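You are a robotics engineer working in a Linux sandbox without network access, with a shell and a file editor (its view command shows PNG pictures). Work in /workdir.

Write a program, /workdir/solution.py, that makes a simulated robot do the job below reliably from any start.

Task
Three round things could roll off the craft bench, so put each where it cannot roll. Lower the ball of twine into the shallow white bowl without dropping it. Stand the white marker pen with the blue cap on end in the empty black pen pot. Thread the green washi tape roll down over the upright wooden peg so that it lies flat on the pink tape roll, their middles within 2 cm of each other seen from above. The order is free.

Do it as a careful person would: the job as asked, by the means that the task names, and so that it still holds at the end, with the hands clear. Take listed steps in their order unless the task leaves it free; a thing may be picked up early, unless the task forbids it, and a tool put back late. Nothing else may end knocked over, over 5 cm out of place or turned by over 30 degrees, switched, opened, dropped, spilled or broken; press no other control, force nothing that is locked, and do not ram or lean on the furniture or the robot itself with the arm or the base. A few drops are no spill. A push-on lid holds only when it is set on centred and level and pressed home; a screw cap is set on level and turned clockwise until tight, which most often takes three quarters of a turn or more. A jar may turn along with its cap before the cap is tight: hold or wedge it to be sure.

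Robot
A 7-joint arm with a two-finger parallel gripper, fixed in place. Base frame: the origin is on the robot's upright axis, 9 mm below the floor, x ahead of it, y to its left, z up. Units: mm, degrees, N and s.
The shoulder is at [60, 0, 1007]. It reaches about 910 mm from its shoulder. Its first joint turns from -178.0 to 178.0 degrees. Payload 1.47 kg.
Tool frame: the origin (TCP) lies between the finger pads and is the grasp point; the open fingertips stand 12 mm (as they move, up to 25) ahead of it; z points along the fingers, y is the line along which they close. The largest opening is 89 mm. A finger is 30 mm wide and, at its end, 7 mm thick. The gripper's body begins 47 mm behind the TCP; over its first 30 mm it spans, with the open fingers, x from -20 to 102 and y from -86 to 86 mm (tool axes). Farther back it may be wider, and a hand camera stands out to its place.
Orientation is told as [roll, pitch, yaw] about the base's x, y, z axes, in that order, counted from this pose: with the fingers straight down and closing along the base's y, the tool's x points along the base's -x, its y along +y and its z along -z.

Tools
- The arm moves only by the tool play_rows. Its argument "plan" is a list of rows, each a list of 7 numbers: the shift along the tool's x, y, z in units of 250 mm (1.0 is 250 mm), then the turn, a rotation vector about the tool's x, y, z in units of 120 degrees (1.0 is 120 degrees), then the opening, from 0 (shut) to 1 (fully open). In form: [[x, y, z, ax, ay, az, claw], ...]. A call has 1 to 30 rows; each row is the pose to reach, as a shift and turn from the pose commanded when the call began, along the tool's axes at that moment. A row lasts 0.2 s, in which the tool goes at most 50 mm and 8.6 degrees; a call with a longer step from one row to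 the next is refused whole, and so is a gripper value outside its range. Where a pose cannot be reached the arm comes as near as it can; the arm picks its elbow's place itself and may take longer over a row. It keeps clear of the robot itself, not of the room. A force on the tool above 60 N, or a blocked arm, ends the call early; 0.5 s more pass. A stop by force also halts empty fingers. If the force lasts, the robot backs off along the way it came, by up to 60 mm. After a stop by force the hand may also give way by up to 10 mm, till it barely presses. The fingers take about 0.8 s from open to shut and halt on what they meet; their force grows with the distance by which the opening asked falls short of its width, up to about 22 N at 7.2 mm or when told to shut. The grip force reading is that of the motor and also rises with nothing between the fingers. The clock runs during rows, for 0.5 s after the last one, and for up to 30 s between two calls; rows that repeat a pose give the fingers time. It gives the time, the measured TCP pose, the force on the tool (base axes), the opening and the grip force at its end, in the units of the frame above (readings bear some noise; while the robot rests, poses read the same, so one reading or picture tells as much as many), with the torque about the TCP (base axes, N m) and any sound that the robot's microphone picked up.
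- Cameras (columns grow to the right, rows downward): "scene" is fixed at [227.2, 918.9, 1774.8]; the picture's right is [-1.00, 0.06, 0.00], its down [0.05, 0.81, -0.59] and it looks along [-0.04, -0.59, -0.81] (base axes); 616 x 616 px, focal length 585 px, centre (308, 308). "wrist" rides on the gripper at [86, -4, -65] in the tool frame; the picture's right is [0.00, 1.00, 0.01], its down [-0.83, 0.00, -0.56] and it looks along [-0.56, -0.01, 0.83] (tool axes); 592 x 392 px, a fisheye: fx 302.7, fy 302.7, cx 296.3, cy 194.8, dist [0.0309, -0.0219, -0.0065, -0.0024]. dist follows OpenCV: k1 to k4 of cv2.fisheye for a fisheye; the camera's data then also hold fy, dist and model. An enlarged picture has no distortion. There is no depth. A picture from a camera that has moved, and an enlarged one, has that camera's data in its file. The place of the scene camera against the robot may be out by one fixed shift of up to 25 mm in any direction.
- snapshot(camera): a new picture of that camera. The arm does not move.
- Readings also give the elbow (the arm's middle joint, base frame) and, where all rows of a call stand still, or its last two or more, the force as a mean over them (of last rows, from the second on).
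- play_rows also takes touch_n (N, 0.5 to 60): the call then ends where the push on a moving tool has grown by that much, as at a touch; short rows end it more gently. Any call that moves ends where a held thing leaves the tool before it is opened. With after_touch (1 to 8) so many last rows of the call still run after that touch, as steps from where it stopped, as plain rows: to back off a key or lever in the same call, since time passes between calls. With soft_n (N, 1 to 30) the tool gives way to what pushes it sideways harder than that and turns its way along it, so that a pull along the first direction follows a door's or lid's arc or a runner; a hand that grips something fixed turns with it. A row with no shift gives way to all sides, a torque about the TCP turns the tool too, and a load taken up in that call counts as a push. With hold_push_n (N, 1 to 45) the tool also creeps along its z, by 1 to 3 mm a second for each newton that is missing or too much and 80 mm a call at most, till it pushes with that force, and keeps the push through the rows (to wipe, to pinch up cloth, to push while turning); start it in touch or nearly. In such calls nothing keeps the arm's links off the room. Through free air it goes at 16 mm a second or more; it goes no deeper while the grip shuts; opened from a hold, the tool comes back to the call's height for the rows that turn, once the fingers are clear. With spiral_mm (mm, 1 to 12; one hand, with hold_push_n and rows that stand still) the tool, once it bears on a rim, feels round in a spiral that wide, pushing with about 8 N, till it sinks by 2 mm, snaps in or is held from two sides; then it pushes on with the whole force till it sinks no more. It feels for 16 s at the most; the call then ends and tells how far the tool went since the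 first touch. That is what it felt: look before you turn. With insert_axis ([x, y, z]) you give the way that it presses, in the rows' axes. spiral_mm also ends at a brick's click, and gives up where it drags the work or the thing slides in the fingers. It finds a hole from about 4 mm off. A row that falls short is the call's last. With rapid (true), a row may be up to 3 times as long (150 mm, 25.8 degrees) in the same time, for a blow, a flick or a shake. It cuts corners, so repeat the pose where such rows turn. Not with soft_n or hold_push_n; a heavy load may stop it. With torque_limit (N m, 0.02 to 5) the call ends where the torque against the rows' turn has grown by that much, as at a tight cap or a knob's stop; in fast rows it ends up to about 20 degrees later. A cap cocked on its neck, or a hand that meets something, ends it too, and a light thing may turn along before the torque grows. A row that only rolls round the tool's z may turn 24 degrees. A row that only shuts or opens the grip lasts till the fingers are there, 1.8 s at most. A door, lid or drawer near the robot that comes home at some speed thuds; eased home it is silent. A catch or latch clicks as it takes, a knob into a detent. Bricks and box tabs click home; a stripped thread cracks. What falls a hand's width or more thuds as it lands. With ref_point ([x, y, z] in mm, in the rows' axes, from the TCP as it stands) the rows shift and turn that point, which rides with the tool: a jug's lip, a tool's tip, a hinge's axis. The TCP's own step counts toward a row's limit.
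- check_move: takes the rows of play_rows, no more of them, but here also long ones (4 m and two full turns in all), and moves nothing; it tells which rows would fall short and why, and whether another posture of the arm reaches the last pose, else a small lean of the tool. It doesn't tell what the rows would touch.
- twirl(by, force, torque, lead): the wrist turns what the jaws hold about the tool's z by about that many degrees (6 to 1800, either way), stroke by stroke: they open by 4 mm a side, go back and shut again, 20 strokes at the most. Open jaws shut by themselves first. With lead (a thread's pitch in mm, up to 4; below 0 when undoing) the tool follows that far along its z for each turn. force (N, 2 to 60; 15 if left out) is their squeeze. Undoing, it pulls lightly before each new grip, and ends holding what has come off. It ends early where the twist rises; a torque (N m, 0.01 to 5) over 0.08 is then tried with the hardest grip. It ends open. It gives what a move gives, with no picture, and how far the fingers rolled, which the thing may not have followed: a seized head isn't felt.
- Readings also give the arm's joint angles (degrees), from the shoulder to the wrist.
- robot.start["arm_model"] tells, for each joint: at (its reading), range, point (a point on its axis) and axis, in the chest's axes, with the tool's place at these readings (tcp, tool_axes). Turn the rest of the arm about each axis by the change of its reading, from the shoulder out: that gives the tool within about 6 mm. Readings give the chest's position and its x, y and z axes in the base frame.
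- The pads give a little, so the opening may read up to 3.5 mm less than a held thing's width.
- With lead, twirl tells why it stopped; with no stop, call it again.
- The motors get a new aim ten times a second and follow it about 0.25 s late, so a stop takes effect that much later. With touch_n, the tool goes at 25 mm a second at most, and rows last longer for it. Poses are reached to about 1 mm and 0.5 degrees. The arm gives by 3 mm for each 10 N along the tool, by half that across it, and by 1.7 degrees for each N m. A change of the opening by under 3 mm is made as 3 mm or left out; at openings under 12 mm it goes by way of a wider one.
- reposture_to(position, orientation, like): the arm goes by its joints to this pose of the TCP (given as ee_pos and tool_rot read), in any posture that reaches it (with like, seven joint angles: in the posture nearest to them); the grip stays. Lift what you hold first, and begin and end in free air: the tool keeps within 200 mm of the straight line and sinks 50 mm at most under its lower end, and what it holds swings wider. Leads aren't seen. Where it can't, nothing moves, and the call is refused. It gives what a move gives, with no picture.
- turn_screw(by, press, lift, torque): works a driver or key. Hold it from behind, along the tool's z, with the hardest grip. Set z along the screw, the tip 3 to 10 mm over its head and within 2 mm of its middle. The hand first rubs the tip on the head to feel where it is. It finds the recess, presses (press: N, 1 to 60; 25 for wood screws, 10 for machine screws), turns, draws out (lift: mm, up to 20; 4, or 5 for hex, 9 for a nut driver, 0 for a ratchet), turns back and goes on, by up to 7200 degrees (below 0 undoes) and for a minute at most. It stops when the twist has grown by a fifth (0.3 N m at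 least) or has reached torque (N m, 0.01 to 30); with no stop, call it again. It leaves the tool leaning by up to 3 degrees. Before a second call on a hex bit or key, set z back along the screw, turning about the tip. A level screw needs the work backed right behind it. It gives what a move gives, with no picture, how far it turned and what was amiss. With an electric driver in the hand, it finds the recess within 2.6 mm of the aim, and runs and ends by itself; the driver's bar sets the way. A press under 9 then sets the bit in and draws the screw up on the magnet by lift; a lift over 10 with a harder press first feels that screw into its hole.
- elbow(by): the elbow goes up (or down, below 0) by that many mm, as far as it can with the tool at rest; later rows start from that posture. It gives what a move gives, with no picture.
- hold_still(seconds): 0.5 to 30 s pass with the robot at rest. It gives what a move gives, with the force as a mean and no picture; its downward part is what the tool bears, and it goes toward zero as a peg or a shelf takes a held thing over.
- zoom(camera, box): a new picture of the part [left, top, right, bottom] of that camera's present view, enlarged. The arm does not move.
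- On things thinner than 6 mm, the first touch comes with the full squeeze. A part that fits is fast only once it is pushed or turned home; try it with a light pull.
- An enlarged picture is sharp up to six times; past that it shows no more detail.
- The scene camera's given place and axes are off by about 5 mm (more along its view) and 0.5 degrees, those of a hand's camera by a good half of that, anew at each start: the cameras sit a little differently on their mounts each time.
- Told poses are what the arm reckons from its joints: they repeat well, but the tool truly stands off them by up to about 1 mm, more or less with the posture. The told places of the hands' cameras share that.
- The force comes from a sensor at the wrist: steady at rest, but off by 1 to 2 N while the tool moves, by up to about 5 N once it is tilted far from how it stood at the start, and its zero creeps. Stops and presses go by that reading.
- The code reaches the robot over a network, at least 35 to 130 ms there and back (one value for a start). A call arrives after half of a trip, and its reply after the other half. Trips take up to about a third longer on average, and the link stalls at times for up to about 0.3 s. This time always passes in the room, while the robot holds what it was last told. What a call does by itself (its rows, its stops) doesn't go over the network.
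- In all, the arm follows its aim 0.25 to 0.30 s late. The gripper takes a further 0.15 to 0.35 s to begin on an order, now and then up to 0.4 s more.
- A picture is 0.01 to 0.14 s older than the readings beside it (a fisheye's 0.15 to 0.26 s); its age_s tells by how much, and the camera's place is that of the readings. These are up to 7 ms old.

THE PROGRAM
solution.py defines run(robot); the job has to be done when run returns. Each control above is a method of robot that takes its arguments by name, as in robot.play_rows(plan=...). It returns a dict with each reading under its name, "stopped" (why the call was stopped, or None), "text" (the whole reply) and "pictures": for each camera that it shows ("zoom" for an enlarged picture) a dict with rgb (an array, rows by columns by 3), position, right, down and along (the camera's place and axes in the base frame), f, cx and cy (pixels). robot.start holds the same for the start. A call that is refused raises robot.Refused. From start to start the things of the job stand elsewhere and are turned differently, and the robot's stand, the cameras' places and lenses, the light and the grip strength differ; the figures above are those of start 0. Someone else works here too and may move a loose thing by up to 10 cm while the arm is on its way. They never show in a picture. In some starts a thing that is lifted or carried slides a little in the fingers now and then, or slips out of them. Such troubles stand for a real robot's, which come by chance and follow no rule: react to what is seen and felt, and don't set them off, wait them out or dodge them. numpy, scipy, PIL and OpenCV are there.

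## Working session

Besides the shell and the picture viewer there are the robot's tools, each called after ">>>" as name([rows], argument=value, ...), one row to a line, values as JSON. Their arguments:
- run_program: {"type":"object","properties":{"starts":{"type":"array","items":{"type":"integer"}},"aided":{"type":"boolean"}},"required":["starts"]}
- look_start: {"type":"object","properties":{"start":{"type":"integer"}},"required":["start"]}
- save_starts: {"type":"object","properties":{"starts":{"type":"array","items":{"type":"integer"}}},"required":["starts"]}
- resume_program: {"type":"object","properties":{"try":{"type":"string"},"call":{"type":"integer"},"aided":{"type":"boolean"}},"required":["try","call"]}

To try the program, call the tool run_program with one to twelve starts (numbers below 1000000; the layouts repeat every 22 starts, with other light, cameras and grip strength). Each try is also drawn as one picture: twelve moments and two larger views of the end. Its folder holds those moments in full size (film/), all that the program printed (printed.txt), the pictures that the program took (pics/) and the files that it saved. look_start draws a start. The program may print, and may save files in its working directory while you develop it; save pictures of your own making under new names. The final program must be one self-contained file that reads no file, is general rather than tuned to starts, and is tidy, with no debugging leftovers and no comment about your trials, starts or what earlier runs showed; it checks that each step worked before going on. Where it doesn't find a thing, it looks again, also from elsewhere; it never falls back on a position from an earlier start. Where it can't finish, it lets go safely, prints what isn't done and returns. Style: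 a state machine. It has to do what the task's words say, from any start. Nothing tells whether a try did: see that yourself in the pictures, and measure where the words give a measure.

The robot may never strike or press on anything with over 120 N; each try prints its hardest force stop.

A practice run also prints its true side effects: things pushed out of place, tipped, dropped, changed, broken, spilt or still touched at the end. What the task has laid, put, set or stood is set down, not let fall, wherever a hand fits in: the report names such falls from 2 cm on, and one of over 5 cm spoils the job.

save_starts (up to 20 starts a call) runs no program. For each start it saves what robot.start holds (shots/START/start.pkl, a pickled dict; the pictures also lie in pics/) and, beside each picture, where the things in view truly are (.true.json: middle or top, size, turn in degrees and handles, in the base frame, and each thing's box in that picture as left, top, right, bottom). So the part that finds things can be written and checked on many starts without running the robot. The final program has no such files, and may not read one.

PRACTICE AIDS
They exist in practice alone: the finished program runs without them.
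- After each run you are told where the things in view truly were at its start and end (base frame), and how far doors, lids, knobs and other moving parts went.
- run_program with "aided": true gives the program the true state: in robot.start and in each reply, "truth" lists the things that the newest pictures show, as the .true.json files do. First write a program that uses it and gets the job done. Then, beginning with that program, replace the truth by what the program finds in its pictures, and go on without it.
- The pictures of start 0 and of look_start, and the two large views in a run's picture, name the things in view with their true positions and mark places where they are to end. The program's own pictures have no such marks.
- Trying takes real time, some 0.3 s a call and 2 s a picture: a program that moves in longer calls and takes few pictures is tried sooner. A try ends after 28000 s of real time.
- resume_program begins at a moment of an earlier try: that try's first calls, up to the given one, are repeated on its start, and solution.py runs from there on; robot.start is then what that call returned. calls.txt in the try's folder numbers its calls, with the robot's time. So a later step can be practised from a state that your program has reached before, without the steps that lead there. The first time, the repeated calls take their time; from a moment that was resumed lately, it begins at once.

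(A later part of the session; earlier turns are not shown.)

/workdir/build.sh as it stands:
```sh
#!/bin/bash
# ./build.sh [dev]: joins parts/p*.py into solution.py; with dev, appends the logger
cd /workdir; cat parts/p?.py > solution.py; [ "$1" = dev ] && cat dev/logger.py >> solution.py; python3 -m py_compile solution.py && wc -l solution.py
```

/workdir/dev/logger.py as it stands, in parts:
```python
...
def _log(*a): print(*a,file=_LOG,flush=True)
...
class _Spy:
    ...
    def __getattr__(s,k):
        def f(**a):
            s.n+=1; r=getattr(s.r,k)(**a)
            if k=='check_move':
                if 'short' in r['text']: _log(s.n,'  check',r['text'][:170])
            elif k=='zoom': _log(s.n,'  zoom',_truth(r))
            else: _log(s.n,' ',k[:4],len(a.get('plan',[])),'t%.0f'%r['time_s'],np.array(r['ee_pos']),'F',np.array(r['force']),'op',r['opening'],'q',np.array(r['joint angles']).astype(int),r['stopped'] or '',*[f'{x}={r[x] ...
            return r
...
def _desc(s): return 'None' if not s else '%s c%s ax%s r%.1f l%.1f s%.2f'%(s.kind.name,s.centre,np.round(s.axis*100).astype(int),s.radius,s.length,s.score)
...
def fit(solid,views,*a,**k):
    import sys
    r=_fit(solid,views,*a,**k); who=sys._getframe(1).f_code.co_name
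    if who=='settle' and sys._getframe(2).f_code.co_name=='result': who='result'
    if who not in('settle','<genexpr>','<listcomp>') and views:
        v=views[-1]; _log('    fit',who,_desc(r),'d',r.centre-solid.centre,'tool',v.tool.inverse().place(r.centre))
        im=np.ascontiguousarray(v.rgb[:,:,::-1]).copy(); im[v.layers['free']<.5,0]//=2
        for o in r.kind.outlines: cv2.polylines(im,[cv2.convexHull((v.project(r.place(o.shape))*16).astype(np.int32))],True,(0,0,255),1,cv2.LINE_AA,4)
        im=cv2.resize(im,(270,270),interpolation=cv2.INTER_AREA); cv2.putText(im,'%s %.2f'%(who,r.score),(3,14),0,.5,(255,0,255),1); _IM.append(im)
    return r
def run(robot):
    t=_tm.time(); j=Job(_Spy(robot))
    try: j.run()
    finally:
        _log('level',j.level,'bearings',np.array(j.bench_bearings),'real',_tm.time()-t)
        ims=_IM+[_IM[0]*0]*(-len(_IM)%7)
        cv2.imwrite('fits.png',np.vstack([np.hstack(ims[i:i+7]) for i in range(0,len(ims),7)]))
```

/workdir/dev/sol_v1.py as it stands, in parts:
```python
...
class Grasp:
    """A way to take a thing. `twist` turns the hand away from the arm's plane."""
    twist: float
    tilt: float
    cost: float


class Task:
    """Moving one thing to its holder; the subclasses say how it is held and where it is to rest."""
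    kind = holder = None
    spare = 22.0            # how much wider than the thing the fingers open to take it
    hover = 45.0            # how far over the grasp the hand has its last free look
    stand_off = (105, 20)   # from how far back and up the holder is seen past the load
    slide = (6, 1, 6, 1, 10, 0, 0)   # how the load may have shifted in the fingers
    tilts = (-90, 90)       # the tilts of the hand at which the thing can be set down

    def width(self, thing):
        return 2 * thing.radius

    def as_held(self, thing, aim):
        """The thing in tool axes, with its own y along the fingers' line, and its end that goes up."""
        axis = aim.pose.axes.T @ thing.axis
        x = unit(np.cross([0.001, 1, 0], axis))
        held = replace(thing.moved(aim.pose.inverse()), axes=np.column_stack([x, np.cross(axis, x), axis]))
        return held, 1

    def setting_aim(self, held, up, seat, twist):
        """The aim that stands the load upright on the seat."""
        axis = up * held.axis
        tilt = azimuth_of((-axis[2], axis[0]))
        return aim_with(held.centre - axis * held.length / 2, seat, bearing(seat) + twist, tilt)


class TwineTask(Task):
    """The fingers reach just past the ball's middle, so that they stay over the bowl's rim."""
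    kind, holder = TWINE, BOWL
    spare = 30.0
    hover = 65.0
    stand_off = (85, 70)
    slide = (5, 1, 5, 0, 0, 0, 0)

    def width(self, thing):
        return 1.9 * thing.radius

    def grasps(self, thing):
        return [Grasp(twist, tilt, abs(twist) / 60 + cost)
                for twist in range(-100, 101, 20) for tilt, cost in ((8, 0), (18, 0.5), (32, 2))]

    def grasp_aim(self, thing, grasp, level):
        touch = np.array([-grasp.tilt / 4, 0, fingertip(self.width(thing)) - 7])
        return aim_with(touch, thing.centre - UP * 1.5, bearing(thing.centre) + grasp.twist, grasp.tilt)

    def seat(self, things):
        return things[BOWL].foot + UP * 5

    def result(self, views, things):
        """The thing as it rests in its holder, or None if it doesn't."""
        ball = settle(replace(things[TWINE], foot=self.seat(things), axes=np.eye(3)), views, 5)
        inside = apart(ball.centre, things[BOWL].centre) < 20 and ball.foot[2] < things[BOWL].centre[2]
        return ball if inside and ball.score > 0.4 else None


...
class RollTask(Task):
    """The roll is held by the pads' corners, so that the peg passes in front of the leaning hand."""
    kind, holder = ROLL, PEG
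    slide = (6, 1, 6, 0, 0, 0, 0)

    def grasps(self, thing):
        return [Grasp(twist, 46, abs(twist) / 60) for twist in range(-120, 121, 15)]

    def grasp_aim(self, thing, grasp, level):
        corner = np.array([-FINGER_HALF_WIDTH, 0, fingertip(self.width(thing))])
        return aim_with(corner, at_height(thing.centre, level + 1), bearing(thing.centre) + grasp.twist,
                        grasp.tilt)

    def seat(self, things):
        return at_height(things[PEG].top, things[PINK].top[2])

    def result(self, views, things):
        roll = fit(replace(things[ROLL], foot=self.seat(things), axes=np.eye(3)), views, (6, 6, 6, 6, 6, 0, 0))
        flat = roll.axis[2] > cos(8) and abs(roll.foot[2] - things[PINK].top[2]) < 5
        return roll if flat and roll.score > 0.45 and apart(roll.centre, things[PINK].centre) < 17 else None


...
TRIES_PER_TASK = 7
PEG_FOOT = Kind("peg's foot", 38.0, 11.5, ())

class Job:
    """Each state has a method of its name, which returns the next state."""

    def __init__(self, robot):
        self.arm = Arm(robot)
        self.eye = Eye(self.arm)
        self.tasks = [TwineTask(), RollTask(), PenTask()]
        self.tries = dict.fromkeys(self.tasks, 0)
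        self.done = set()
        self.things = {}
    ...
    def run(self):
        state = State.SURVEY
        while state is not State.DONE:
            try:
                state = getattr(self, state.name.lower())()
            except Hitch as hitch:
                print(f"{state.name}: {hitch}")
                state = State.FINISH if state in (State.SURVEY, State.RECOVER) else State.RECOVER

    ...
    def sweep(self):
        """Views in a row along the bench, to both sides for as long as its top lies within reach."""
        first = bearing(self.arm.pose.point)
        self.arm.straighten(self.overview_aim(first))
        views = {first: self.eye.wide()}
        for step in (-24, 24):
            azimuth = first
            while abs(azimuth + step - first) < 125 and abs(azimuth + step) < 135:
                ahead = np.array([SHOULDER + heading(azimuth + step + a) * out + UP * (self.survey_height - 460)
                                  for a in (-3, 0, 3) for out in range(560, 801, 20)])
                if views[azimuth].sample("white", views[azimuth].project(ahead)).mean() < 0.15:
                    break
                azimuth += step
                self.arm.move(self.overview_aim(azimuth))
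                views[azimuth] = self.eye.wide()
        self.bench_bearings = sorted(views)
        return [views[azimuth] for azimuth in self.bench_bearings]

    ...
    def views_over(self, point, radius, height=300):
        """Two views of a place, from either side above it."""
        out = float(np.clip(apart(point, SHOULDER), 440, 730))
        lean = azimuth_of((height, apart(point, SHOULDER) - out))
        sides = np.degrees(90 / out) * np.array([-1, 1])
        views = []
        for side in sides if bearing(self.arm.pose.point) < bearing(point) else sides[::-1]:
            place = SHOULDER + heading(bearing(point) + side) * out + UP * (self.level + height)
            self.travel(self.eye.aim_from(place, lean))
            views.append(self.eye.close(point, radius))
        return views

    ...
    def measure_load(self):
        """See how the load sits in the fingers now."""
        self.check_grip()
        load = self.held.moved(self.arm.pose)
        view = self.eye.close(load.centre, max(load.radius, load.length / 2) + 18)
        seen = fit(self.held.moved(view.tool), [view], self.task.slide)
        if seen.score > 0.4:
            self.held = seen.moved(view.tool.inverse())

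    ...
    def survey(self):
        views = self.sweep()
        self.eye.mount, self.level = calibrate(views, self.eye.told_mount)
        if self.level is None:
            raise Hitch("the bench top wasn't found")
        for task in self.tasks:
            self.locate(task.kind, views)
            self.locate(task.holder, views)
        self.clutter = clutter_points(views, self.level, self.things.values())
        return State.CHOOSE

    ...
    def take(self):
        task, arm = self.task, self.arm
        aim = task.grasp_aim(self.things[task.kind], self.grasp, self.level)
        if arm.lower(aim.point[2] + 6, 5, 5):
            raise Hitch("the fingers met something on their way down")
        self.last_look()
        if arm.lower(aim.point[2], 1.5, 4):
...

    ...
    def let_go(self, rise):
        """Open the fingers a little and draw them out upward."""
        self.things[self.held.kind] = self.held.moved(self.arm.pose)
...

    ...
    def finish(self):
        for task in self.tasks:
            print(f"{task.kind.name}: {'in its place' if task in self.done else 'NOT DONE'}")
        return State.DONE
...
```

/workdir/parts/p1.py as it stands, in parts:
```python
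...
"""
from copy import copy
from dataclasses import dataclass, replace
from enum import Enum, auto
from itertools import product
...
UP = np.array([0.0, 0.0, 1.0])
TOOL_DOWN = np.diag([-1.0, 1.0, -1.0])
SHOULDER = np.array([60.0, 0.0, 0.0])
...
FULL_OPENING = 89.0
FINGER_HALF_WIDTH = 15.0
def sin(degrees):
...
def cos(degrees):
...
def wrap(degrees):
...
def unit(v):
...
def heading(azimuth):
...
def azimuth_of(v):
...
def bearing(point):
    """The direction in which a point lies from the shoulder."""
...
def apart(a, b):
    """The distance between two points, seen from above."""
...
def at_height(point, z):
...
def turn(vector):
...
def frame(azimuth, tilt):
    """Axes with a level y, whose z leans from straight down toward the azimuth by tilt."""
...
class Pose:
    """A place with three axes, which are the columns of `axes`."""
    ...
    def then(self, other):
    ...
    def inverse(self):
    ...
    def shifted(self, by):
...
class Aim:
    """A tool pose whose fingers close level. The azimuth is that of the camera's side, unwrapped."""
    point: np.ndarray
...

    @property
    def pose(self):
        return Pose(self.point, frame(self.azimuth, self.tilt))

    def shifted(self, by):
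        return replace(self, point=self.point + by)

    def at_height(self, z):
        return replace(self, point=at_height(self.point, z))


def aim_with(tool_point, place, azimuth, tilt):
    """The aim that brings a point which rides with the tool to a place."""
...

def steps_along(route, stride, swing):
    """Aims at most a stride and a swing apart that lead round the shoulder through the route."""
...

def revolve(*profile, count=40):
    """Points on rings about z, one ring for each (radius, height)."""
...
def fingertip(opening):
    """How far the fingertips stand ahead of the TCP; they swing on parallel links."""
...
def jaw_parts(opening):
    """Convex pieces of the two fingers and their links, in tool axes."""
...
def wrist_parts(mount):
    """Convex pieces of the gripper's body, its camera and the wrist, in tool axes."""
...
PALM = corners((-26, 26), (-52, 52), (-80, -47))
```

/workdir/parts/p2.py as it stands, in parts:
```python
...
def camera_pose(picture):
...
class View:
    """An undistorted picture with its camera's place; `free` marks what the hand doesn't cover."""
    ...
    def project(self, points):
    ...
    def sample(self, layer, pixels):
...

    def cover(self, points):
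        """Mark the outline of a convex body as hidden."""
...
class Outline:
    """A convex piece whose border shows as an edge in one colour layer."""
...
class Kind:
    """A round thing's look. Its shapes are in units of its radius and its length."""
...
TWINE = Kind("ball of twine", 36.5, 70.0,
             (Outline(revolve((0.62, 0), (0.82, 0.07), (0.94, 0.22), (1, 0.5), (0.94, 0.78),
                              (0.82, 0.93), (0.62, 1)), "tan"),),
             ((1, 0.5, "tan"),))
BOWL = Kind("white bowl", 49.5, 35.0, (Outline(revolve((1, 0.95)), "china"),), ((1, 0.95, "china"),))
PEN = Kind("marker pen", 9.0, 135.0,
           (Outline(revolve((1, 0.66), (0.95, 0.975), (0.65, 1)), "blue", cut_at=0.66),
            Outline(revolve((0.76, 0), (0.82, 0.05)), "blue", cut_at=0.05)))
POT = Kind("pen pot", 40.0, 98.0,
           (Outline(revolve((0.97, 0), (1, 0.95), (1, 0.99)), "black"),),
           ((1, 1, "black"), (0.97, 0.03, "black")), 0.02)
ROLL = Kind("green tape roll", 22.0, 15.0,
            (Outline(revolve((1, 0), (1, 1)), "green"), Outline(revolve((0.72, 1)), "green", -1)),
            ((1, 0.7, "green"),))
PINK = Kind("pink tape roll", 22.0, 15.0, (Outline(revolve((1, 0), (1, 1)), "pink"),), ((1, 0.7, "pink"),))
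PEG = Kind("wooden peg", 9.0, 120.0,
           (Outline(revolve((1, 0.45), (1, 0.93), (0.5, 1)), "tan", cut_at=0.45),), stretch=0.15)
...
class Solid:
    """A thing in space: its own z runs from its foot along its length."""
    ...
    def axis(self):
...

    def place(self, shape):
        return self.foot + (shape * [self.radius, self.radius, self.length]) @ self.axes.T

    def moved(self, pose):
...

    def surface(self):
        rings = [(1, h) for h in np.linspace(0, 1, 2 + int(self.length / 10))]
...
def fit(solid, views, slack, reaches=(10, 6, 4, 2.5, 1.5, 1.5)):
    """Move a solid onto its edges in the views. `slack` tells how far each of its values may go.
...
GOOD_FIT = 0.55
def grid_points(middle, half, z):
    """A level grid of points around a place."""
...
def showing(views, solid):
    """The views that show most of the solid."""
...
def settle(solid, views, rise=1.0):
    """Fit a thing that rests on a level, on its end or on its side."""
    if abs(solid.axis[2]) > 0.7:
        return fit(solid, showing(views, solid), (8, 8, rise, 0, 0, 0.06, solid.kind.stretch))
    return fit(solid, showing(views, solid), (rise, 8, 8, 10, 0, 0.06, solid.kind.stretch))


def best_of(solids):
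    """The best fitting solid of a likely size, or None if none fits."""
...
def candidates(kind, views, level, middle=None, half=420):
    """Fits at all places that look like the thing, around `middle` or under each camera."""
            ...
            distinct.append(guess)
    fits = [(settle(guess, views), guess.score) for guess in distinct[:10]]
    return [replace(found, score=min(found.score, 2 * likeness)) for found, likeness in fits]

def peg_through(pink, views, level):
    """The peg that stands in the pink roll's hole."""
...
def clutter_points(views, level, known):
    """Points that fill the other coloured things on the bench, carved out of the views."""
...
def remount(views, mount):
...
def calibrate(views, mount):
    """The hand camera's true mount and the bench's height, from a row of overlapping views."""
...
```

```bash
cd /workdir && mkdir -p dev/old && cp parts/*.py dev/old/ && python3 - <<'E'
p=open('parts/p1.py').read()
a=p.index('def steps_along'); b=p.index('def revolve')
p=p[:a]+'''def steps_along(route, stride, swing=6.0):
    """Aims at most a stride and a swing apart that lead in straight lines through the route."""
    steps = []
    for a, b in zip(route, route[1:]):
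        way, twist, tilt = b.point - a.point, wrap(b.azimuth - a.azimuth), b.tilt - a.tilt
        count = int(np.ceil(max(np.linalg.norm(way) / stride, np.hypot(twist, tilt) / swing, 1)))
        steps += [Aim(a.point + way * t, a.azimuth + twist * t, a.tilt + tilt * t)
                  for t in np.arange(1, count + 1) / count]
    return steps


'''+p[b:]
p=p.replace("The azimuth is that of the camera's side, unwrapped.","The azimuth is that of the camera's side.")
p=p.replace("from dataclasses import dataclass, replace\n","from dataclasses import dataclass, replace\n").replace("from copy import copy\n","from collections import Counter\nfrom copy import copy\n")
open('parts/p1.py','w').write(p)

p=open('parts/p2.py').read()
p=p.replace('Outline(revolve((0.76, 0), (0.82, 0.05)), "blue", cut_at=0.05)','Outline(revolve((0.92, 0), (0.92, 0.055)), "blue", cut_at=0.055)')
p=p.replace('''    def cover(self, points):''','''    def share(self, layer, points):
        """How much of a colour those of the points show that aren't hidden."""
        pixels = self.project(points)
        free = self.sample("free", pixels)
        return float(np.sum(self.sample(layer, pixels) * free) / max(free.sum(), 1))

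    def cover(self, points):''')
p=p.replace('''    def surface(self):''','''    def turned_to(self, axes):
        return replace(self, foot=self.centre - axes[:, 2] * self.length / 2, axes=axes)

    def surface(self):''')
p=p.replace('''    def place(self, shape):
        return self.foot''','''    @property
    def lying(self):
        return abs(self.axis[2]) < 0.7

    @property
    def extent(self):
        return max(self.radius, self.length / 2)

    def place(self, shape):
        return self.foot''')
p=p.replace('''    if abs(solid.axis[2]) > 0.7:
        return fit(solid, showing(views, solid), (8, 8, rise, 0, 0, 0.06, solid.kind.stretch))
    return fit(solid, showing(views, solid), (rise, 8, 8, 10, 0, 0.06, solid.kind.stretch))
''','''    slack = (rise, 8, 8, 10, 0) if solid.lying else (8, 8, rise, 0, 0)
    return fit(solid, showing(views, solid), (*slack, 0.06, solid.kind.stretch))


def find_again(solid, views):
    """Fit a resting thing whose size and height are known."""
    return fit(solid, views, (0.3, 6, 6, 5, 0, 0, 0) if solid.lying else (6, 6, 0.3, 0, 0, 0, 0))
''')
p=p.replace('''    fits = [(settle(guess, views), guess.score) for guess in distinct[:10]]
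''','''    tipped = [guess.turned_to(frame(azimuth, 90))
              for guess in distinct[:3] for azimuth in (0, 45, 90, 135) if kind is TWINE]
    fits = [(settle(guess, views), guess.score) for guess in distinct[:10] + tipped]
''')
open('parts/p2.py','w').write(p)
E
cat > parts/p3.py <<'E'
# ---------------------------------------------------------------- arm, camera and surroundings

class Hitch(Exception):
    """A step didn't go as planned."""


def tool_pose(reading):
    turned = Rotation.from_euler("xyz", reading["tool_rot"], degrees=True).as_matrix()
    return Pose(np.array(reading["ee_pos"], float), turned @ TOOL_DOWN)


class Chain:
    """The arm's joints, for working out postures before they are asked for."""
    EASY_RANGE = np.array([(-165, 165), (-60, 105), (-165, 165), (47, 174), (-145, 145), (-85, 150), (-165, 165)])
    STRETCHED = 42.0        # the elbow's angle from which the arm has no reach to spare

    def __init__(self, start):
        model = start["arm_model"]
        chest = Pose(np.array(start["chest position"]), np.array(start["chest axes"]).T)
        self.at = np.array(model["at"])
        self.axes = np.array(model["axis"]) @ chest.axes.T
        self.points = chest.place(np.array(model["point"]))
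        self.tool = chest.then(Pose(np.array(model["tcp"]), np.array(model["tool_axes"]).T))

    def links(self, angles):
        """How the link behind each joint has moved from where the model tells it."""
        links = [Pose(np.zeros(3), np.eye(3))]
        for point, turned in zip(self.points, turn(self.axes * (angles - self.at)[:, None])):
            links.append(links[-1].then(Pose(point - turned @ point, turned)))
        return links[1:]

    def pose(self, angles):
        return self.links(angles)[-1].then(self.tool)

    def solve(self, goal, angles):
        """Angles near the given ones that reach a pose with the third joint unchanged, or None."""
        angles = np.array(angles, float)
        for _ in range(30):
            links = self.links(angles)
            tool = links[-1].then(self.tool)
            miss = np.append((goal.point - tool.point) / 300,
                             Rotation.from_matrix(goal.axes @ tool.axes.T).as_rotvec())
            if np.abs(miss).max() < 1e-3:
                return angles if angles[3] > self.STRETCHED else None
            axes = np.array([link.axes @ axis for link, axis in zip(links, self.axes)])
            points = np.array([link.place(point) for link, point in zip(links, self.points)])
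            slopes = np.vstack([np.cross(axes, tool.point - points).T / 300, axes.T]) * (np.arange(7) != 2)
            step = slopes.T @ np.linalg.solve(slopes @ slopes.T + 3e-4 * np.eye(6), miss)
            angles += np.degrees(step) / max(1.0, np.abs(step).max() / 0.4)
        return None

    def is_easy(self, angles):
        """Whether a posture has room in all joints and keeps the wrist off the robot's column."""
        return (angles is not None and apart(self.links(angles)[4].place(self.points[4]), SHOULDER) > 170
                and np.all((angles > self.EASY_RANGE[:, 0]) & (angles < self.EASY_RANGE[:, 1])))

    def posture(self, route):
        """Angles with the elbow up for the first aim, from which all aims are easy to reach, or None."""
        first, choices = route[0], []
        twist = wrap(first.azimuth - bearing(first.point))
        for roll, bend in ((0, 50), (0, -40), (80, 50), (-80, 50)):
            run = [self.solve(first.pose, [bearing(first.point), 10, 0, 110, roll, bend, -twist - roll])]
            if run[0] is None:
                continue
            run[0] = wrap(run[0])
            for aim in steps_along(route, 70):
                run.append(self.solve(aim.pose, run[-1]) if self.is_easy(run[-1]) else None)
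            if self.is_easy(run[-1]):
                choices.append((max(abs(angles[4]) + abs(angles[6]) / 2 for angles in run), run[0]))
        return min(choices, key=lambda choice: choice[0])[1] if choices else None


class Arm:
    """Moves the tool and keeps the newest reading."""

    def __init__(self, robot):
        self.robot = robot
        self.chain = Chain(robot.start)
        self.reading = robot.start
        self.asked_opening = FULL_OPENING

    @property
    def pose(self):
        return tool_pose(self.reading)

    @property
    def aim(self):
        axes = self.pose.axes
        return Aim(self.pose.point, azimuth_of(axes[:, 1]) + 90, azimuth_of((-axes[2, 2], axes[2, 0])))

    @property
    def angles(self):
        return np.array(self.reading["joint angles"], float)

    @property
    def opening(self):
        return float(np.clip(self.reading["opening"], 0, FULL_OPENING))

    def call(self, control, **arguments):
        try:
            return getattr(self.robot, control)(**arguments)
        except self.robot.Refused as refusal:
            raise Hitch(f"{control} was refused: {refusal}") from refusal

    def rows(self, aims):
        back = self.pose.inverse()
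        moves = [back.then(aim.pose) for aim in aims]
        return [[*(m.point / 250).tolist(), *(Rotation.from_matrix(m.axes).as_rotvec(degrees=True) / 120).tolist(),
                 self.asked_opening / FULL_OPENING] for m in moves]

    def follow(self, aims, **options):
        for first in range(0, len(aims), 30):
            self.reading = self.call("play_rows", plan=self.rows(aims[first:first + 30]), **options)
            if self.reading["stopped"]:
                break

    def check_arrival(self, pose):
        miss = pose.inverse().then(self.pose)
        if self.reading["stopped"] or np.linalg.norm(miss.point) > 8 or np.trace(miss.axes) < 1 + 2 * cos(5):
            raise Hitch(f"the arm didn't get there ({self.reading['stopped'] or 'it fell short'})")

    def check_reach(self, *route):
        if "fall short" in self.call("check_move", plan=self.rows(steps_along([self.aim, *route], 40)))["text"]:
            raise Hitch("the way down is out of reach")

    def move(self, *route, stride=25.0):
        """Go in straight lines through free air."""
        self.follow(steps_along([self.aim, *route], stride) + [route[-1]] * 2)
        self.check_arrival(route[-1].pose)

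    def lower(self, z, stride, force):
        """Go straight down to a height; tell whether a touch ended the way."""
        goal = self.aim.at_height(z)
        self.follow(steps_along([self.aim, goal], stride) + [goal], touch_n=force)
        if not self.reading["stopped"]:
            self.check_arrival(goal.pose)
        return bool(self.reading["stopped"])

    def swing(self, pose, angles):
        """Go by the joints through free air."""
        turned = Rotation.from_matrix(pose.axes @ TOOL_DOWN).as_euler("xyz", degrees=True)
        self.reading = self.call("reposture_to", position=pose.point.tolist(), orientation=turned.tolist(),
                                 like=angles.tolist())
        self.check_arrival(pose)

    def rest(self, seconds=0.5):
        self.reading = self.call("hold_still", seconds=seconds)

    def grip(self, opening):
        self.asked_opening = float(np.clip(opening, 0, FULL_OPENING))
        row = [0.0] * 6 + [self.asked_opening / FULL_OPENING]
        self.reading = self.call("play_rows", plan=[row] * 4)


class Eye:
    """The hand camera."""

    def __init__(self, arm):
        self.arm = arm
        self.lens = arm.robot.start["pictures"]["wrist"]
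        self.told_mount = arm.pose.inverse().then(camera_pose(self.lens))
        self.mount = self.told_mount
        self.size = np.array(np.shape(self.lens["rgb"])[1::-1])

    def aim_from(self, azimuth, out, z, lean=0.0):
        """The aim that has the camera at a place about the shoulder, with free sight down and outward."""
        along = self.mount.axes[:, 2]
        place = SHOULDER + heading(azimuth) * out + UP * z
        return aim_with(self.mount.point, place, azimuth, azimuth_of((along[2], -along[0])) - 10 + lean)

    def enlarge(self, box, load):
        picture = self.arm.call("zoom", camera="wrist", box=[int(v) for v in box])["pictures"]["zoom"]
        view = View(picture, camera_pose(picture).then(self.told_mount.inverse()))
        remount([view], self.mount)
        for part in jaw_parts(self.arm.opening) + [PALM] + ([load.solid.surface()] if load else []):
            view.cover(view.tool.place(part))
        return view

    def wide(self, load=None):
        return self.enlarge(np.tile(self.size, 2) * [0.16, 0, 0.84, 0.84], load)

    def close(self, point, radius, load=None):
        """A view of the ball of space about a point."""
        ball = point + radius * revolve(*[(cos(a), sin(a)) for a in range(-75, 76, 25)], count=16)
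        rays = unit(self.arm.pose.then(self.mount).inverse().place(ball))
        angle = np.minimum(np.arccos(rays[:, 2]), 1.2)
        bent = angle * np.polyval([*self.lens["dist"][::-1], 1], angle ** 2)
        pixels = unit(rays[:, :2]) * bent[:, None] * self.lens["f"] + [self.lens["cx"], self.lens["cy"]]
        low = np.clip(pixels.min(0), self.size * [0.1, 0], self.size * [0.7, 0.8])
        return self.enlarge([*low, *np.clip(pixels.max(0), low + 60, self.size * [0.9, 1])], load)


class Surroundings:
    """The bench and the points on it that convex parts, which ride with the tool, have to keep clear of."""
    RISES = (0, 40, 90, 150)
    ARCHES = (0, 4, 11, 19, 28)
    SAFE_GAP = 24.0

    def __init__(self, level, points, parts):
        self.level, self.points, self.body = level, points, np.vstack(parts)
        hulls = [np.unique(ConvexHull(part).equations.round(4), axis=0) for part in parts]
        self.planes, self.firsts = np.vstack(hulls), np.cumsum([0] + [len(hull) for hull in hulls[:-1]])

    def gap(self, poses):
        """The least gap to the points at these poses of the tool."""
        gap = 100.0
        for pose in poses:
            local = pose.inverse().place(self.points)
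            local = local[np.all((local > self.body.min(0) - 40) & (local < self.body.max(0) + 40), 1)]
            if len(local):
                outside = self.planes[:, :3] @ local.T + self.planes[:, 3:]
                gap = min(gap, np.maximum.reduceat(outside, self.firsts).min())
        return gap

    def swing_gap(self, chain, start, end):
        """The least gap on a joint move; one that sags or bulges far counts as tight."""
        count = 2 + int(np.max(np.abs(end - start) / [2.5, 2.5, 4, 3, 6, 6, 8]))
        poses = [chain.pose(angles) for angles in np.linspace(start, end, count)]
        path = np.array([pose.point for pose in poses])
        sag = min(path[0, 2], path[-1, 2]) - path[:, 2].min()
        bulge = np.linalg.norm(path - np.linspace(path[0], path[-1], count), axis=1).max()
        headroom = min(pose.place(self.body)[:, 2].min() for pose in poses) - self.level
        return min(self.gap(poses), headroom, self.SAFE_GAP + 35 - sag, self.SAFE_GAP + 170 - bulge)

    def route(self, chain, start, goal):
        """The lowest clear way between two postures: a straight rise, joint moves and a straight descent."""
        leaving, arriving = ({rise: chain.solve(chain.pose(end).shifted(UP * rise), end) if rise else end
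                              for rise in self.RISES} for end in (start, goal))
        ways = []
        for up, arch, down in sorted(product(self.RISES, self.ARCHES, self.RISES), key=lambda w: sum(w) + 10 * w[1]):
            a, b = leaving[up], arriving[down]
            if a is not None and b is not None:
                stops = [(a + b) / 2 - arch * (np.arange(7) == 1), b] if arch else [b]
                ways.append((min(self.swing_gap(chain, *leg) for leg in zip([a, *stops], stops)), up, stops, down))
                if ways[-1][0] >= self.SAFE_GAP:
                    break
        gap, *way = max(ways, key=lambda entry: entry[0])
        if gap < 5:
            raise Hitch("there is no clear way")
        return way


E
cat > parts/p4.py <<'E'
# ---------------------------------------------------------------- the three tasks

@dataclass(frozen=True)
class Grasp:
    """A way to take a thing. `twist` turns the hand away from the arm's plane."""
    twist: float
    tilt: float
    cost: float
    final: bool = True      # false where it only serves to move the thing to a freer spot


@dataclass(eq=False)
class Load:
    """A thing in the fingers."""
    taken_at: Aim
    taken_as: Solid         # in tool axes, with its own y along the fingers' line
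    solid: Solid            # the same, as last seen
    up: np.ndarray          # what is to point up in the holder, in the solid's own axes
    offers_left: int = 3    # how often it may still be brought to its holder in this grip

    def setting_aim(self, seat, twist):
        """The aim that stands it upright on the seat."""
        up = self.solid.axes @ self.up
        bottom = self.solid.centre - up * self.solid.length / 2
        return aim_with(bottom, seat, bearing(seat) + twist, azimuth_of((-up[2], up[0])))


class Task:
    """Moving one thing to its holder; the subclasses say how it is held and where it is to rest."""
    kind = holder = None
    spare = 24.0                    # how much wider than the thing the fingers open to take it
    hover = 45.0                    # how far over the grasp the hand has its last free look
    stand_off = (100, 25)           # from how far back and up the holder is seen past the load
    slide = (6, 1, 6, 0, 0, 0, 0)   # how the load may shift in the fingers
    least_gap = 0.0                 # between the hand and the holder, with the thing on its seat
    leeway = 11.0                   # how far from its expected height the seat may be felt

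    def width(self, thing):
        return 2 * thing.radius

    def upward(self, thing, aim):
        return UP

    def load(self, thing, aim):
        held = thing.moved(aim.pose.inverse())
        x = unit(np.cross([0.001, 1, 0], held.axis))
        held = held.turned_to(np.column_stack([x, np.cross(held.axis, x), held.axis]))
        return Load(aim, held, held, self.upward(thing, aim) @ aim.pose.axes @ held.axes)


class TwineTask(Task):
    """The fingers reach just past the ball's middle, so that they stay over the bowl's rim."""
    kind, holder = TWINE, BOWL
    spare = 30.0
    hover = 70.0
    stand_off = (85, 55)
    slide = (5, 5, 5, 0, 0, 0, 0)
    least_gap = -np.inf

    def width(self, thing):
        return 1.9 * thing.radius

    def grasps(self, thing):
        square = wrap(azimuth_of(thing.axis) - bearing(thing.centre) + np.arange(0, 360, 90))
        return [Grasp(twist, tilt, abs(twist) / 60 + cost)
                for twist in (square if thing.lying else range(-100, 101, 20))
                for tilt, cost in ((3, 0), (16, 1), (32, 2.5))]

    def grasp_aim(self, thing, grasp, level):
        touch = np.array([-grasp.tilt / 4, 0, fingertip(self.width(thing)) - 7])
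        return aim_with(touch, thing.centre - UP * 1.5, bearing(thing.centre) + grasp.twist, grasp.tilt)

    def seat(self, things):
        return things[BOWL].foot + UP * 6

    def holder_shows(self, view, things, load):
        """How well the holder shows under the load, from 0 to 1."""
        view.cover(load.solid.moved(view.tool).place(TWINE.outlines[0].shape * [1.1, 1.1, 1]))
        seen = find_again(things[BOWL], [view])
        return seen.score * (apart(seen.centre, things[BOWL].centre) < 7)

    def result(self, views, things):
        """The thing as it rests in its holder, or None if it doesn't."""
        ball = replace(things[TWINE], foot=self.seat(things), axes=np.eye(3))
        core = ball.place(revolve((0.25, 0.8), (0.45, 0.7), (0.7, 0.5)))
        if min(view.share("tan", core) for view in views) < 0.75:
            return None
        for view in views:
            view.cover(ball.place(TWINE.outlines[0].shape))
        return ball if find_again(things[BOWL], views).score > 0.35 else None


class PenTask(Task):
    """The pen is taken by one end, with the camera over that end, and swung upright; cap up if it can be."""
    kind, holder = PEN, POT
    spare = 26.0
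    slide = (6, 1, 6, 1, 10, 0, 0)

    def grasps(self, thing):
        along = azimuth_of(thing.axis) - bearing(thing.centre)
        return [Grasp(wrap(along + end), tilt, abs(wrap(along + end)) / 150 + end / 90 + cost)
                for end in (0, 180) for tilt, cost in ((-24, 0), (-15, 1.2), (-6, 3.5))]

    def grasp_aim(self, thing, grasp, level):
        azimuth = bearing(thing.centre) + grasp.twist
        azimuth += wrap(2 * (azimuth_of(thing.axis) - azimuth)) / 2
        corner = np.array([FINGER_HALF_WIDTH, 0, fingertip(self.width(thing))])
        place = thing.centre + heading(azimuth) * (thing.length / 2 - 10)
        return aim_with(corner, at_height(place, level + 1), azimuth, grasp.tilt)

    def upward(self, thing, aim):
        return thing.axis * np.sign(thing.axis @ heading(aim.azimuth))

    def seat(self, things):
        return things[POT].foot + UP * 5

    def holder_shows(self, view, things, load):
        view.cover(load.solid.moved(view.tool).surface())
        return view.share("black", things[POT].place(revolve(*[(r, 0.04) for r in np.arange(0.1, 0.85, 0.1)])))

    def result(self, views, things):
        pot, pen = find_again(things[POT], views), things[PEN]
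        space = np.vstack([grid_points(pot.top, pot.radius + 30, z).reshape(-1, 3)
                           for z in np.arange(pot.top[2] + 6, pot.top[2] + 60, 3)])
        blue = space[np.all([view.sample("blue", view.project(space)) > 0.5 for view in views], 0)]
        if len(blue) < 15 or pot.score < GOOD_FIT:
            return None
        line = blue[blue[:, 2] >= np.median(blue[:, 2])].mean(0) - self.seat(things)
        lean = azimuth_of((line[2], np.hypot(*line[:2])))
        return replace(pen, foot=self.seat(things), axes=frame(azimuth_of(line), 180 - lean))


class RollTask(Task):
    """The roll is held by the pads' corners, so that the peg passes in front of the leaning hand."""
    kind, holder = ROLL, PEG
    leeway = 8.0

    def grasps(self, thing):
        return [Grasp(twist, tilt, abs(twist) / 60 + cost, final) for twist in range(-135, 136, 15)
                for tilt, cost, final in ((46, 0, True), (28, 6, False), (12, 6, False))]

    def grasp_aim(self, thing, grasp, level):
        azimuth = bearing(thing.centre) + grasp.twist
        corner = np.array([-FINGER_HALF_WIDTH, 0, fingertip(self.width(thing))])
        place = thing.centre - heading(azimuth) * (46 - grasp.tilt) / 3
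        return aim_with(corner, at_height(place, level + 1), azimuth, grasp.tilt)

    def seat(self, things):
        return at_height(things[PEG].top, things[PINK].top[2])

    def holder_shows(self, view, things, load):
        return view.share("pink", things[PINK].place(revolve((0.8, 1), (0.9, 1))))

    def result(self, views, things):
        roll = fit(replace(things[ROLL], foot=self.seat(things), axes=np.eye(3)), views, (6, 6, 6, 6, 6, 0, 0))
        flat = roll.axis[2] > cos(10) and abs(roll.foot[2] - things[PINK].top[2]) < 6
        return roll if flat and roll.score > 0.45 and apart(roll.centre, things[PINK].centre) < 17 else None


# ---------------------------------------------------------------- the state machine

class State(Enum):
    SURVEY = auto()
    CHOOSE = auto()
    FIND = auto()
    APPROACH = auto()
    TAKE = auto()
    CARRY = auto()
    SET_DOWN = auto()
    SET_ASIDE = auto()
    CHECK = auto()
    REVIEW = auto()
    RECOVER = auto()
    FINISH = auto()
    DONE = auto()


SURVEYS = 3
TRIES_PER_TASK = 8
HITCHES = 45
PEG_FOOT = Kind("peg's foot", 38.0, 11.5, ())


class Job:
    """Each state has a method of its name, which returns the next state."""

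    def __init__(self, robot):
        self.arm = Arm(robot)
        self.eye = Eye(self.arm)
        self.survey_height = self.arm.pose.point[2] + 90
        self.bench_bearings = [bearing(self.arm.pose.point)]
        self.surveys = 0
        self.level = None
        self.things = {}
        self.clutter = np.zeros((0, 3))
        self.bench_spots = []
        self.tasks = [TwineTask(), RollTask(), PenTask()]
        self.tries = Counter()
        self.used = Counter()       # how often each way of turning the hand has been tried
        self.done, self.reviewed = set(), set()
        self.task = self.grasp = self.load = self.twist = None

    def run(self):
        state, hitches = State.SURVEY, 0
        while state is not State.DONE:
            try:
                state = getattr(self, state.name.lower())()
            except (Hitch, ValueError, IndexError) as hitch:
                print(f"{state.name}: {hitch}")
                hitches += 1
                state = State.RECOVER if hitches < HITCHES else State.FINISH

    # ------------------------------------------------------------ moving

    def surroundings(self, opening, load=None, but=()):
        """What the hand, with a load, has to keep clear of, but for the named kinds."""
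        solids = [solid for kind, solid in self.things.items() if kind not in but]
        if PEG in self.things:
            solids.append(Solid(PEG_FOOT, self.things[PEG].foot, np.eye(3), PEG_FOOT.radius, PEG_FOOT.length))
        points = np.vstack([self.clutter] + [solid.surface() for solid in solids])
        return Surroundings(self.level, points, self.hand(opening) + ([load.solid.surface()] if load else []))

    def hand(self, opening):
        return jaw_parts(min(opening, FULL_OPENING)) + wrist_parts(self.eye.mount)

    def travel(self, goal, *onward):
        """Go to an aim, in a posture that also suits the aims that are to follow."""
        arm = self.arm
        posture = arm.chain.posture([goal, *onward])
        if posture is None:
            raise Hitch("the place is out of reach")
        up, stops, down = 0, [posture], 0
        if self.level is not None:
            up, stops, down = self.surroundings(arm.opening, self.load).route(arm.chain, arm.angles, posture)
        if up:
            arm.move(arm.aim.shifted(UP * up))
        for angles in stops[:-1]:
            arm.swing(arm.chain.pose(angles), angles)
        arm.swing(goal.pose.shifted(UP * down), stops[-1])
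        arm.move(goal)

    # ------------------------------------------------------------ looking

    def sweep(self, first, out):
        """Views in a row along the bench, to both sides for as long as its top lies within reach."""
        views = {}
        for step in (-24, 24):
            for azimuth in first + step * np.arange(6):
                if azimuth not in views:
                    self.travel(self.eye.aim_from(azimuth, out, self.survey_height))
                    views[azimuth] = self.eye.wide()
                elif len(views) > 1:
                    self.travel(self.eye.aim_from(first - step, out, self.survey_height))
                ahead = np.array([SHOULDER + heading(azimuth + step + a) * far + UP * (self.survey_height - 460)
                                  for a in (-3, 0, 3) for far in range(560, 801, 20)])
                if abs(azimuth + step) > 135 or views[azimuth].share("white", ahead) < 0.15:
                    break
        self.bench_bearings = sorted(views)
        return [views[azimuth] for azimuth in self.bench_bearings]

    def note(self, seen):
        """Keep a thing's newest place; the pink roll goes along with its peg."""
        if seen.kind is PEG:
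            self.things[PINK] = self.things[PINK].moved(Pose(seen.foot - self.things[PEG].foot, np.eye(3)))
        self.things[seen.kind] = seen

    def locate(self, kind, views, **area):
        """Find a thing in the views and keep its place."""
        if kind is PEG:
            pink = best_of(candidates(PINK, views, self.level + PEG_FOOT.length, **area))
            found = pink and peg_through(pink, views, self.level)
            if found:
                self.things[PINK] = pink
        else:
            found = best_of(candidates(kind, views, self.level, **area))
        if found:
            self.things[kind] = found
        return found

    def views_over(self, point, radius, height):
        """Two views of a place, from either side above it."""
        height = max(height, 400) if self.load else height
        out = float(np.clip(apart(point, SHOULDER), 460, 730))
        lean = azimuth_of((height, apart(point, SHOULDER) - out))
        side = np.degrees(90 / out) * (1 if bearing(self.arm.pose.point) > bearing(point) else -1)
        views = []
        for azimuth in (bearing(point) + side, bearing(point) - side):
            self.travel(self.eye.aim_from(azimuth, out, self.level + height, lean))
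            views.append(self.eye.close(point, radius, self.load))
        return views

    def search(self, kind, out, order):
        """Look for a thing along the whole bench."""
        views = []
        for azimuth in self.bench_bearings[::order]:
            self.travel(self.eye.aim_from(azimuth + 6 * order, out, self.survey_height))
            views.append(self.eye.wide(self.load))
        return self.locate(kind, views)

    def inspect(self, kind):
        """Measure a thing from close by; where it is gone, look around it and then everywhere."""
        def measure(radius=115, height=300):
            middle = self.things[kind].centre
            return self.locate(kind, self.views_over(middle, radius, height), middle=middle, half=radius + 40)

        if kind in self.things and (measure() or measure(260, 420) and measure()):
            return True
        return any(self.search(kind, out, order) and measure() for out, order in ((480, 1), (620, -1)))

    def in_place(self, task):
        """Look whether the task's thing rests in its holder, from a second height if need be."""
        for height in (330, 380):
            result = task.result(self.views_over(self.things[task.holder].centre, 115, height), self.things)
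            if result:
                self.things[task.kind] = result
                return True
        return False

    def look_again(self, kind):
        """See from where the hand is that a thing still stands where it did."""
        thing = self.things[kind]
        seen = find_again(thing, [self.eye.close(thing.centre, thing.extent + 28, self.load)])
        if seen.score > 0.45:
            self.note(seen)
        return seen.score > 0.45

    def holding(self):
        width = self.task.width(self.load.solid)
        return abs(self.arm.opening - width) < 4 + 0.15 * width

    def check_grip(self):
        if not self.holding():
            raise Hitch(f"the {self.task.kind.name} isn't in the fingers")

    def look_at_load(self):
        """See how the load sits in the fingers now."""
        self.check_grip()
        load = self.load
        view = self.eye.close(self.arm.pose.place(load.solid.centre), load.solid.extent + 20)
        unmoved = fit(load.taken_as.moved(view.tool), [view], (1.5, 1.5, 1.5, 0, 0, 0, 0), (3, 2, 1.5, 1.5))
        slid = fit(load.solid.moved(view.tool), [view], self.task.slide, (14, 10, 6, 4, 2.5, 1.5, 1.5))
        seen = slid if slid.score > unmoved.score + 0.15 else unmoved
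        if seen.score < 0.35:
            load.offers_left = 0
            raise Hitch(f"the {self.task.kind.name} doesn't show where it was gripped")
        load.solid = seen.moved(view.tool.inverse())
        return view

    # ------------------------------------------------------------ planning

    @staticmethod
    def crowding(gap):
        return max(0.0, 25 - gap) / 10 + max(0.0, 8 - gap)

    def plan_setting(self, load):
        """The hand's best twist at the holder and its aims: to look from, over the seat and on it."""
        task, width = self.task, self.task.width(load.solid)
        seat, top = task.seat(self.things), self.things[task.holder].top
        beside = self.surroundings(width + 12, but=(task.kind, task.holder, PINK))
        above = self.surroundings(width, load, but=(task.kind, task.holder))

        def cost(twist):
            down = load.setting_aim(seat, twist).pose
            gap = beside.gap([down.shifted(UP * rise) for rise in range(0, 121, 30)])
            return abs(twist) / 60 + self.crowding(gap) + self.used[task.holder, twist] if gap > 1 else np.inf

        for price, twist in sorted((cost(twist), twist) for twist in range(-135, 136, 15)):
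            down = load.setting_aim(seat, twist)
            over = down.shifted(UP * (top[2] - seat[2] + 15))
            back = over.shifted(UP * (task.stand_off[1] - 15) - heading(down.azimuth) * task.stand_off[0])
            sight = unit(back.pose.place(self.eye.mount.point) - top)
            backs = [back.shifted(sight * extra) for extra in range(0, 161, 20) if price < np.inf]
            back = next((b for b in backs if above.gap(a.pose for a in steps_along([over, b], 25)) > 15), None)
            if back and self.arm.chain.posture([back, over, down]) is not None:
                return twist, [back, over, down]
        return None

    def clear_grasps(self, thing):
        """The grasps that have room and are in reach, best first, with their costs."""
        task, ranked = self.task, []
        around = self.surroundings(task.width(thing) + task.spare, but=(task.kind,))
        for grasp in task.grasps(thing):
            aim = task.grasp_aim(thing, grasp, self.level)
            gap = around.gap(aim.pose.shifted(UP * rise) for rise in (0, 25, 50, 90))
            if gap > 1:
                repeats = self.used[task.kind, round(grasp.twist / 15)]
                ranked.append((grasp.cost + self.crowding(gap) + repeats, grasp, aim))
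        for cost, grasp, aim in sorted(ranked, key=lambda entry: entry[0]):
            if self.arm.chain.posture([aim.shifted(UP * task.hover), aim]) is not None:
                yield cost, grasp, aim

    def plan_grasp(self):
        """The best grasp with which the arm also reaches the holder."""
        thing = self.things[self.task.kind]
        for _, grasp, aim in self.clear_grasps(thing):
            if not grasp.final or self.plan_setting(self.task.load(thing, aim)):
                return grasp
        self.tasks.append(self.tasks.pop(self.tasks.index(self.task)))
        raise Hitch(f"there is no clear way to take the {thing.kind.name}")

    def plan_free_spot(self):
        """The nearest aim that lays the load on the bench where it can be taken again with ease."""
        load, task = self.load, self.task
        around = self.surroundings(self.arm.opening + 12, load)
        origin = load.taken_at.pose.place(load.solid.centre)
        spots = [origin] + [a + (b - a) * t for a, b in product(self.bench_spots, repeat=2) for t in (0.2, 0.4)]
        for spot in sorted(spots, key=lambda spot: apart(spot, origin)):
            azimuth = load.taken_at.azimuth + bearing(spot) - bearing(origin)
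            aim = aim_with(load.solid.centre, at_height(spot, origin[2]), azimuth, load.taken_at.tilt)
            if (around.gap(aim.pose.shifted(UP * rise) for rise in (0, 40, 80)) > 15
                    and self.arm.chain.posture([aim.shifted(UP * 50), aim]) is not None
                    and any(cost < 4 for cost, _, _ in self.clear_grasps(load.taken_as.moved(aim.pose)))):
                return aim
        return load.taken_at

    # ------------------------------------------------------------ states

    def survey(self):
        """Look along the bench, set the camera right by what it shows, and find everything."""
        self.surveys += 1
        first = self.bench_bearings[len(self.bench_bearings) // 2] + 8 * (self.surveys - 1)
        views = self.sweep(first, 490 + 30 * self.surveys)
        mount, level = calibrate(views, self.eye.told_mount)
        if level is None:
            raise Hitch("the bench top wasn't found")
        self.eye.mount, self.level, self.things = mount, level, {}
        for task in self.tasks:
            self.locate(task.kind, views)
            self.locate(task.holder, views)
        self.clutter = clutter_points(views, level, self.things.values())
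        self.bench_spots = [solid.centre for solid in self.things.values()]
        sharp = sum(solid.score > 0.75 for solid in self.things.values())
        return State.SURVEY if sharp < 5 and self.surveys < SURVEYS else State.CHOOSE

    def choose(self):
        waiting = [t for t in self.tasks if t not in self.done and self.tries[t] < TRIES_PER_TASK]
        if not waiting:
            return State.REVIEW if self.done - self.reviewed else State.FINISH
        self.task = min(waiting, key=lambda task: self.tries[task] // 4)
        self.tries[self.task] += 1
        self.reviewed.clear()
        return State.FIND

    def find(self):
        task = self.task
        found = [self.inspect(kind) for kind in (task.holder, task.kind)]
        thing, holder = self.things.get(task.kind), self.things.get(task.holder)
        if all(found) and apart(thing.centre, holder.centre) > 25:
            return State.APPROACH
        if thing and holder:
            return State.CHECK
        raise Hitch(f"the {(task.holder if thing else task.kind).name} wasn't found")

    def approach(self):
        task, arm = self.task, self.arm
        self.grasp = self.plan_grasp()
        aim = task.grasp_aim(self.things[task.kind], self.grasp, self.level)
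        arm.grip(task.width(self.things[task.kind]) + task.spare)
        self.travel(aim.shifted(UP * task.hover), aim)
        if not self.look_again(task.kind):
            raise Hitch(f"the {task.kind.name} is no longer where it was")
        return State.TAKE

    def take(self):
        task, arm = self.task, self.arm
        self.used[task.kind, round(self.grasp.twist / 15)] += 1
        aim = task.grasp_aim(self.things[task.kind], self.grasp, self.level)
        arm.check_reach(aim)
        arm.move(aim.shifted(UP * task.hover))
        if arm.lower(aim.point[2] + 6, 4, 4):
            raise Hitch("the fingers met something on their way down")
        if not self.look_again(task.kind):
            raise Hitch(f"the {task.kind.name} isn't between the fingers")
        if arm.lower(aim.point[2], 1.5, 4):
            arm.move(arm.aim.shifted(UP * 2))
        arm.grip(0)
        self.load = task.load(self.things.pop(task.kind), arm.aim)
        self.check_grip()
        arm.move(arm.aim.shifted(UP * 32), stride=10)
        self.look_at_load()
        return State.CARRY if self.grasp.final else State.SET_ASIDE

    def carry(self):
        task = self.task
        self.load.offers_left -= 1
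        plan = self.plan_setting(self.load)
        if not plan:
            raise Hitch(f"there is no clear way to the {task.holder.name}")
        self.twist, aims = plan
        self.used[task.holder, self.twist] += 1
        self.travel(*aims)
        self.look_at_load()
        if not self.look_again(task.holder):
            self.inspect(task.holder)
            raise Hitch(f"the {task.holder.name} didn't show where it was")
        return State.SET_DOWN

    def set_down(self):
        task, arm, load = self.task, self.arm, self.load
        seat, holder = task.seat(self.things), self.things[task.holder]
        rise = holder.top[2] - seat[2] + 15
        for _ in range(4):
            down = load.setting_aim(seat, self.twist)
            if Surroundings(self.level, holder.surface(), self.hand(arm.opening)).gap([down.pose]) < task.least_gap:
                load.offers_left = 0
                raise Hitch(f"in this grip the hand would meet the {holder.kind.name}")
            over = down.shifted(UP * rise)
            arm.check_reach(over, down)
            arm.move(over, stride=20)
            view = self.look_at_load()
            if np.linalg.norm(load.setting_aim(seat, self.twist).point - down.point) < 1.5:
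                break
        if task.holder_shows(view, self.things, load) < 0.35:
            raise Hitch(f"the {holder.kind.name} doesn't show under the {task.kind.name}")
        early = arm.lower(down.point[2] + task.leeway, 3, 3.5)
        seated = not early and arm.lower(down.point[2] - task.leeway, 1, 2.5)
        self.check_grip()
        if not seated:
            arm.move(over)
            raise Hitch(f"the {task.kind.name} met {'something too soon' if early else 'nothing to rest on'}")
        self.let_go(rise + 10)
        return State.CHECK

    def set_aside(self):
        """Lay the load on a free spot, to take it anew from there."""
        aim = self.plan_free_spot()
        lowest = aim.pose.place(self.load.solid.surface())[:, 2].min()
        self.travel(aim.shifted(UP * (35 + max(0.0, self.level - lowest))), aim)
        self.arm.lower(aim.point[2] - 3, 2, 6)
        self.let_go(60)
        return State.CHOOSE

    def let_go(self, rise):
        """Open the fingers a little and draw them out upward."""
        self.things[self.task.kind] = self.load.solid.moved(self.arm.pose)
        self.load = None
        self.arm.grip(self.arm.opening + 11)
        self.arm.move(self.arm.aim.shifted(UP * rise), stride=12)

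    def check(self):
        if not self.in_place(self.task):
            raise Hitch(f"the {self.task.kind.name} isn't in its place")
        self.done.add(self.task)
        self.reviewed.add(self.task)
        return State.CHOOSE

    def review(self):
        """See that what was done earlier still holds."""
        task = next(t for t in reversed(self.tasks) if t in self.done - self.reviewed)
        self.reviewed.add(task)
        if not self.in_place(task):
            self.done.remove(task)
        return State.CHOOSE

    def recover(self):
        """Get the hand up and free, with the load if it still has it."""
        arm, load = self.arm, self.load
        arm.rest(1.5)
        if self.level is None:
            arm.move(arm.aim.shifted(UP * 20))
            return State.SURVEY if self.surveys < SURVEYS else State.FINISH
        if load and arm.opening > 5:
            return State.CARRY if load.offers_left > 0 and self.grasp.final and self.holding() else State.SET_ASIDE
        if load:
            fallen_at = Pose(at_height(arm.pose.point, load.taken_at.point[2]), load.taken_at.pose.axes)
            self.things[self.task.kind] = load.taken_as.moved(fallen_at)
            self.load = None
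        return State.CHOOSE

    def finish(self):
        try:
            if self.load:
                self.arm.lower(self.load.taken_at.point[2] - 3, 3, 5)
                self.let_go(60)
        except Hitch as hitch:
            print(f"FINISH: {hitch}")
        for task in self.tasks:
            print(f"{task.kind.name}: {'in its place' if task in self.done else 'NOT DONE'}")
        return State.DONE


def run(robot):
    Job(robot).run()
E
python3 - <<'E'
p=open('/workdir/dev/logger.py').read()
p=p.replace("""    if who=='settle' and sys._getframe(2).f_code.co_name=='result': who='result'
""","""    if who=='find_again': who=sys._getframe(2).f_code.co_name
""")
p=p.replace("def run(robot):","""def _w2(cls,name):
    g=getattr(cls,name)
    def f(self,*a,**k):
        r=g(self,*a,**k); _log('    '+name,*[x for x in a if isinstance(x,str)],'%.2f'%r if isinstance(r,float) else _desc(r) if name=='result' else (r[0],len(r[1]),r[2]) if name=='route' else r); return r
    setattr(cls,name,f)
for _c in (TwineTask,PenTask,RollTask): _w2(_c,'holder_shows'); _w2(_c,'result')
_w2(View,'share'); _w2(Job,'plan_grasp'); _w2(Surroundings,'route')
_print=print
def print(*a,**k):
    _print(*a,**k)
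    if not k: _print('!!',*a,file=_LOG,flush=True)
def run(robot):
    _pk.dump({k:v for k,v in robot.start.items()},open('start.pkl','wb'))""")
p=p.replace("_log(s.n,' ',k[:4],len(a.get('plan',[]))","_log(s.n,' ',k[:4],len(a.get('plan',[])) or ('like%.0f'%np.abs(np.array(a['like'])-r['joint angles']).max() if 'like' in a else '')")
open('/workdir/dev/logger.py','w').write(p)
E
./build.sh dev
```

```text
1489 solution.py
```

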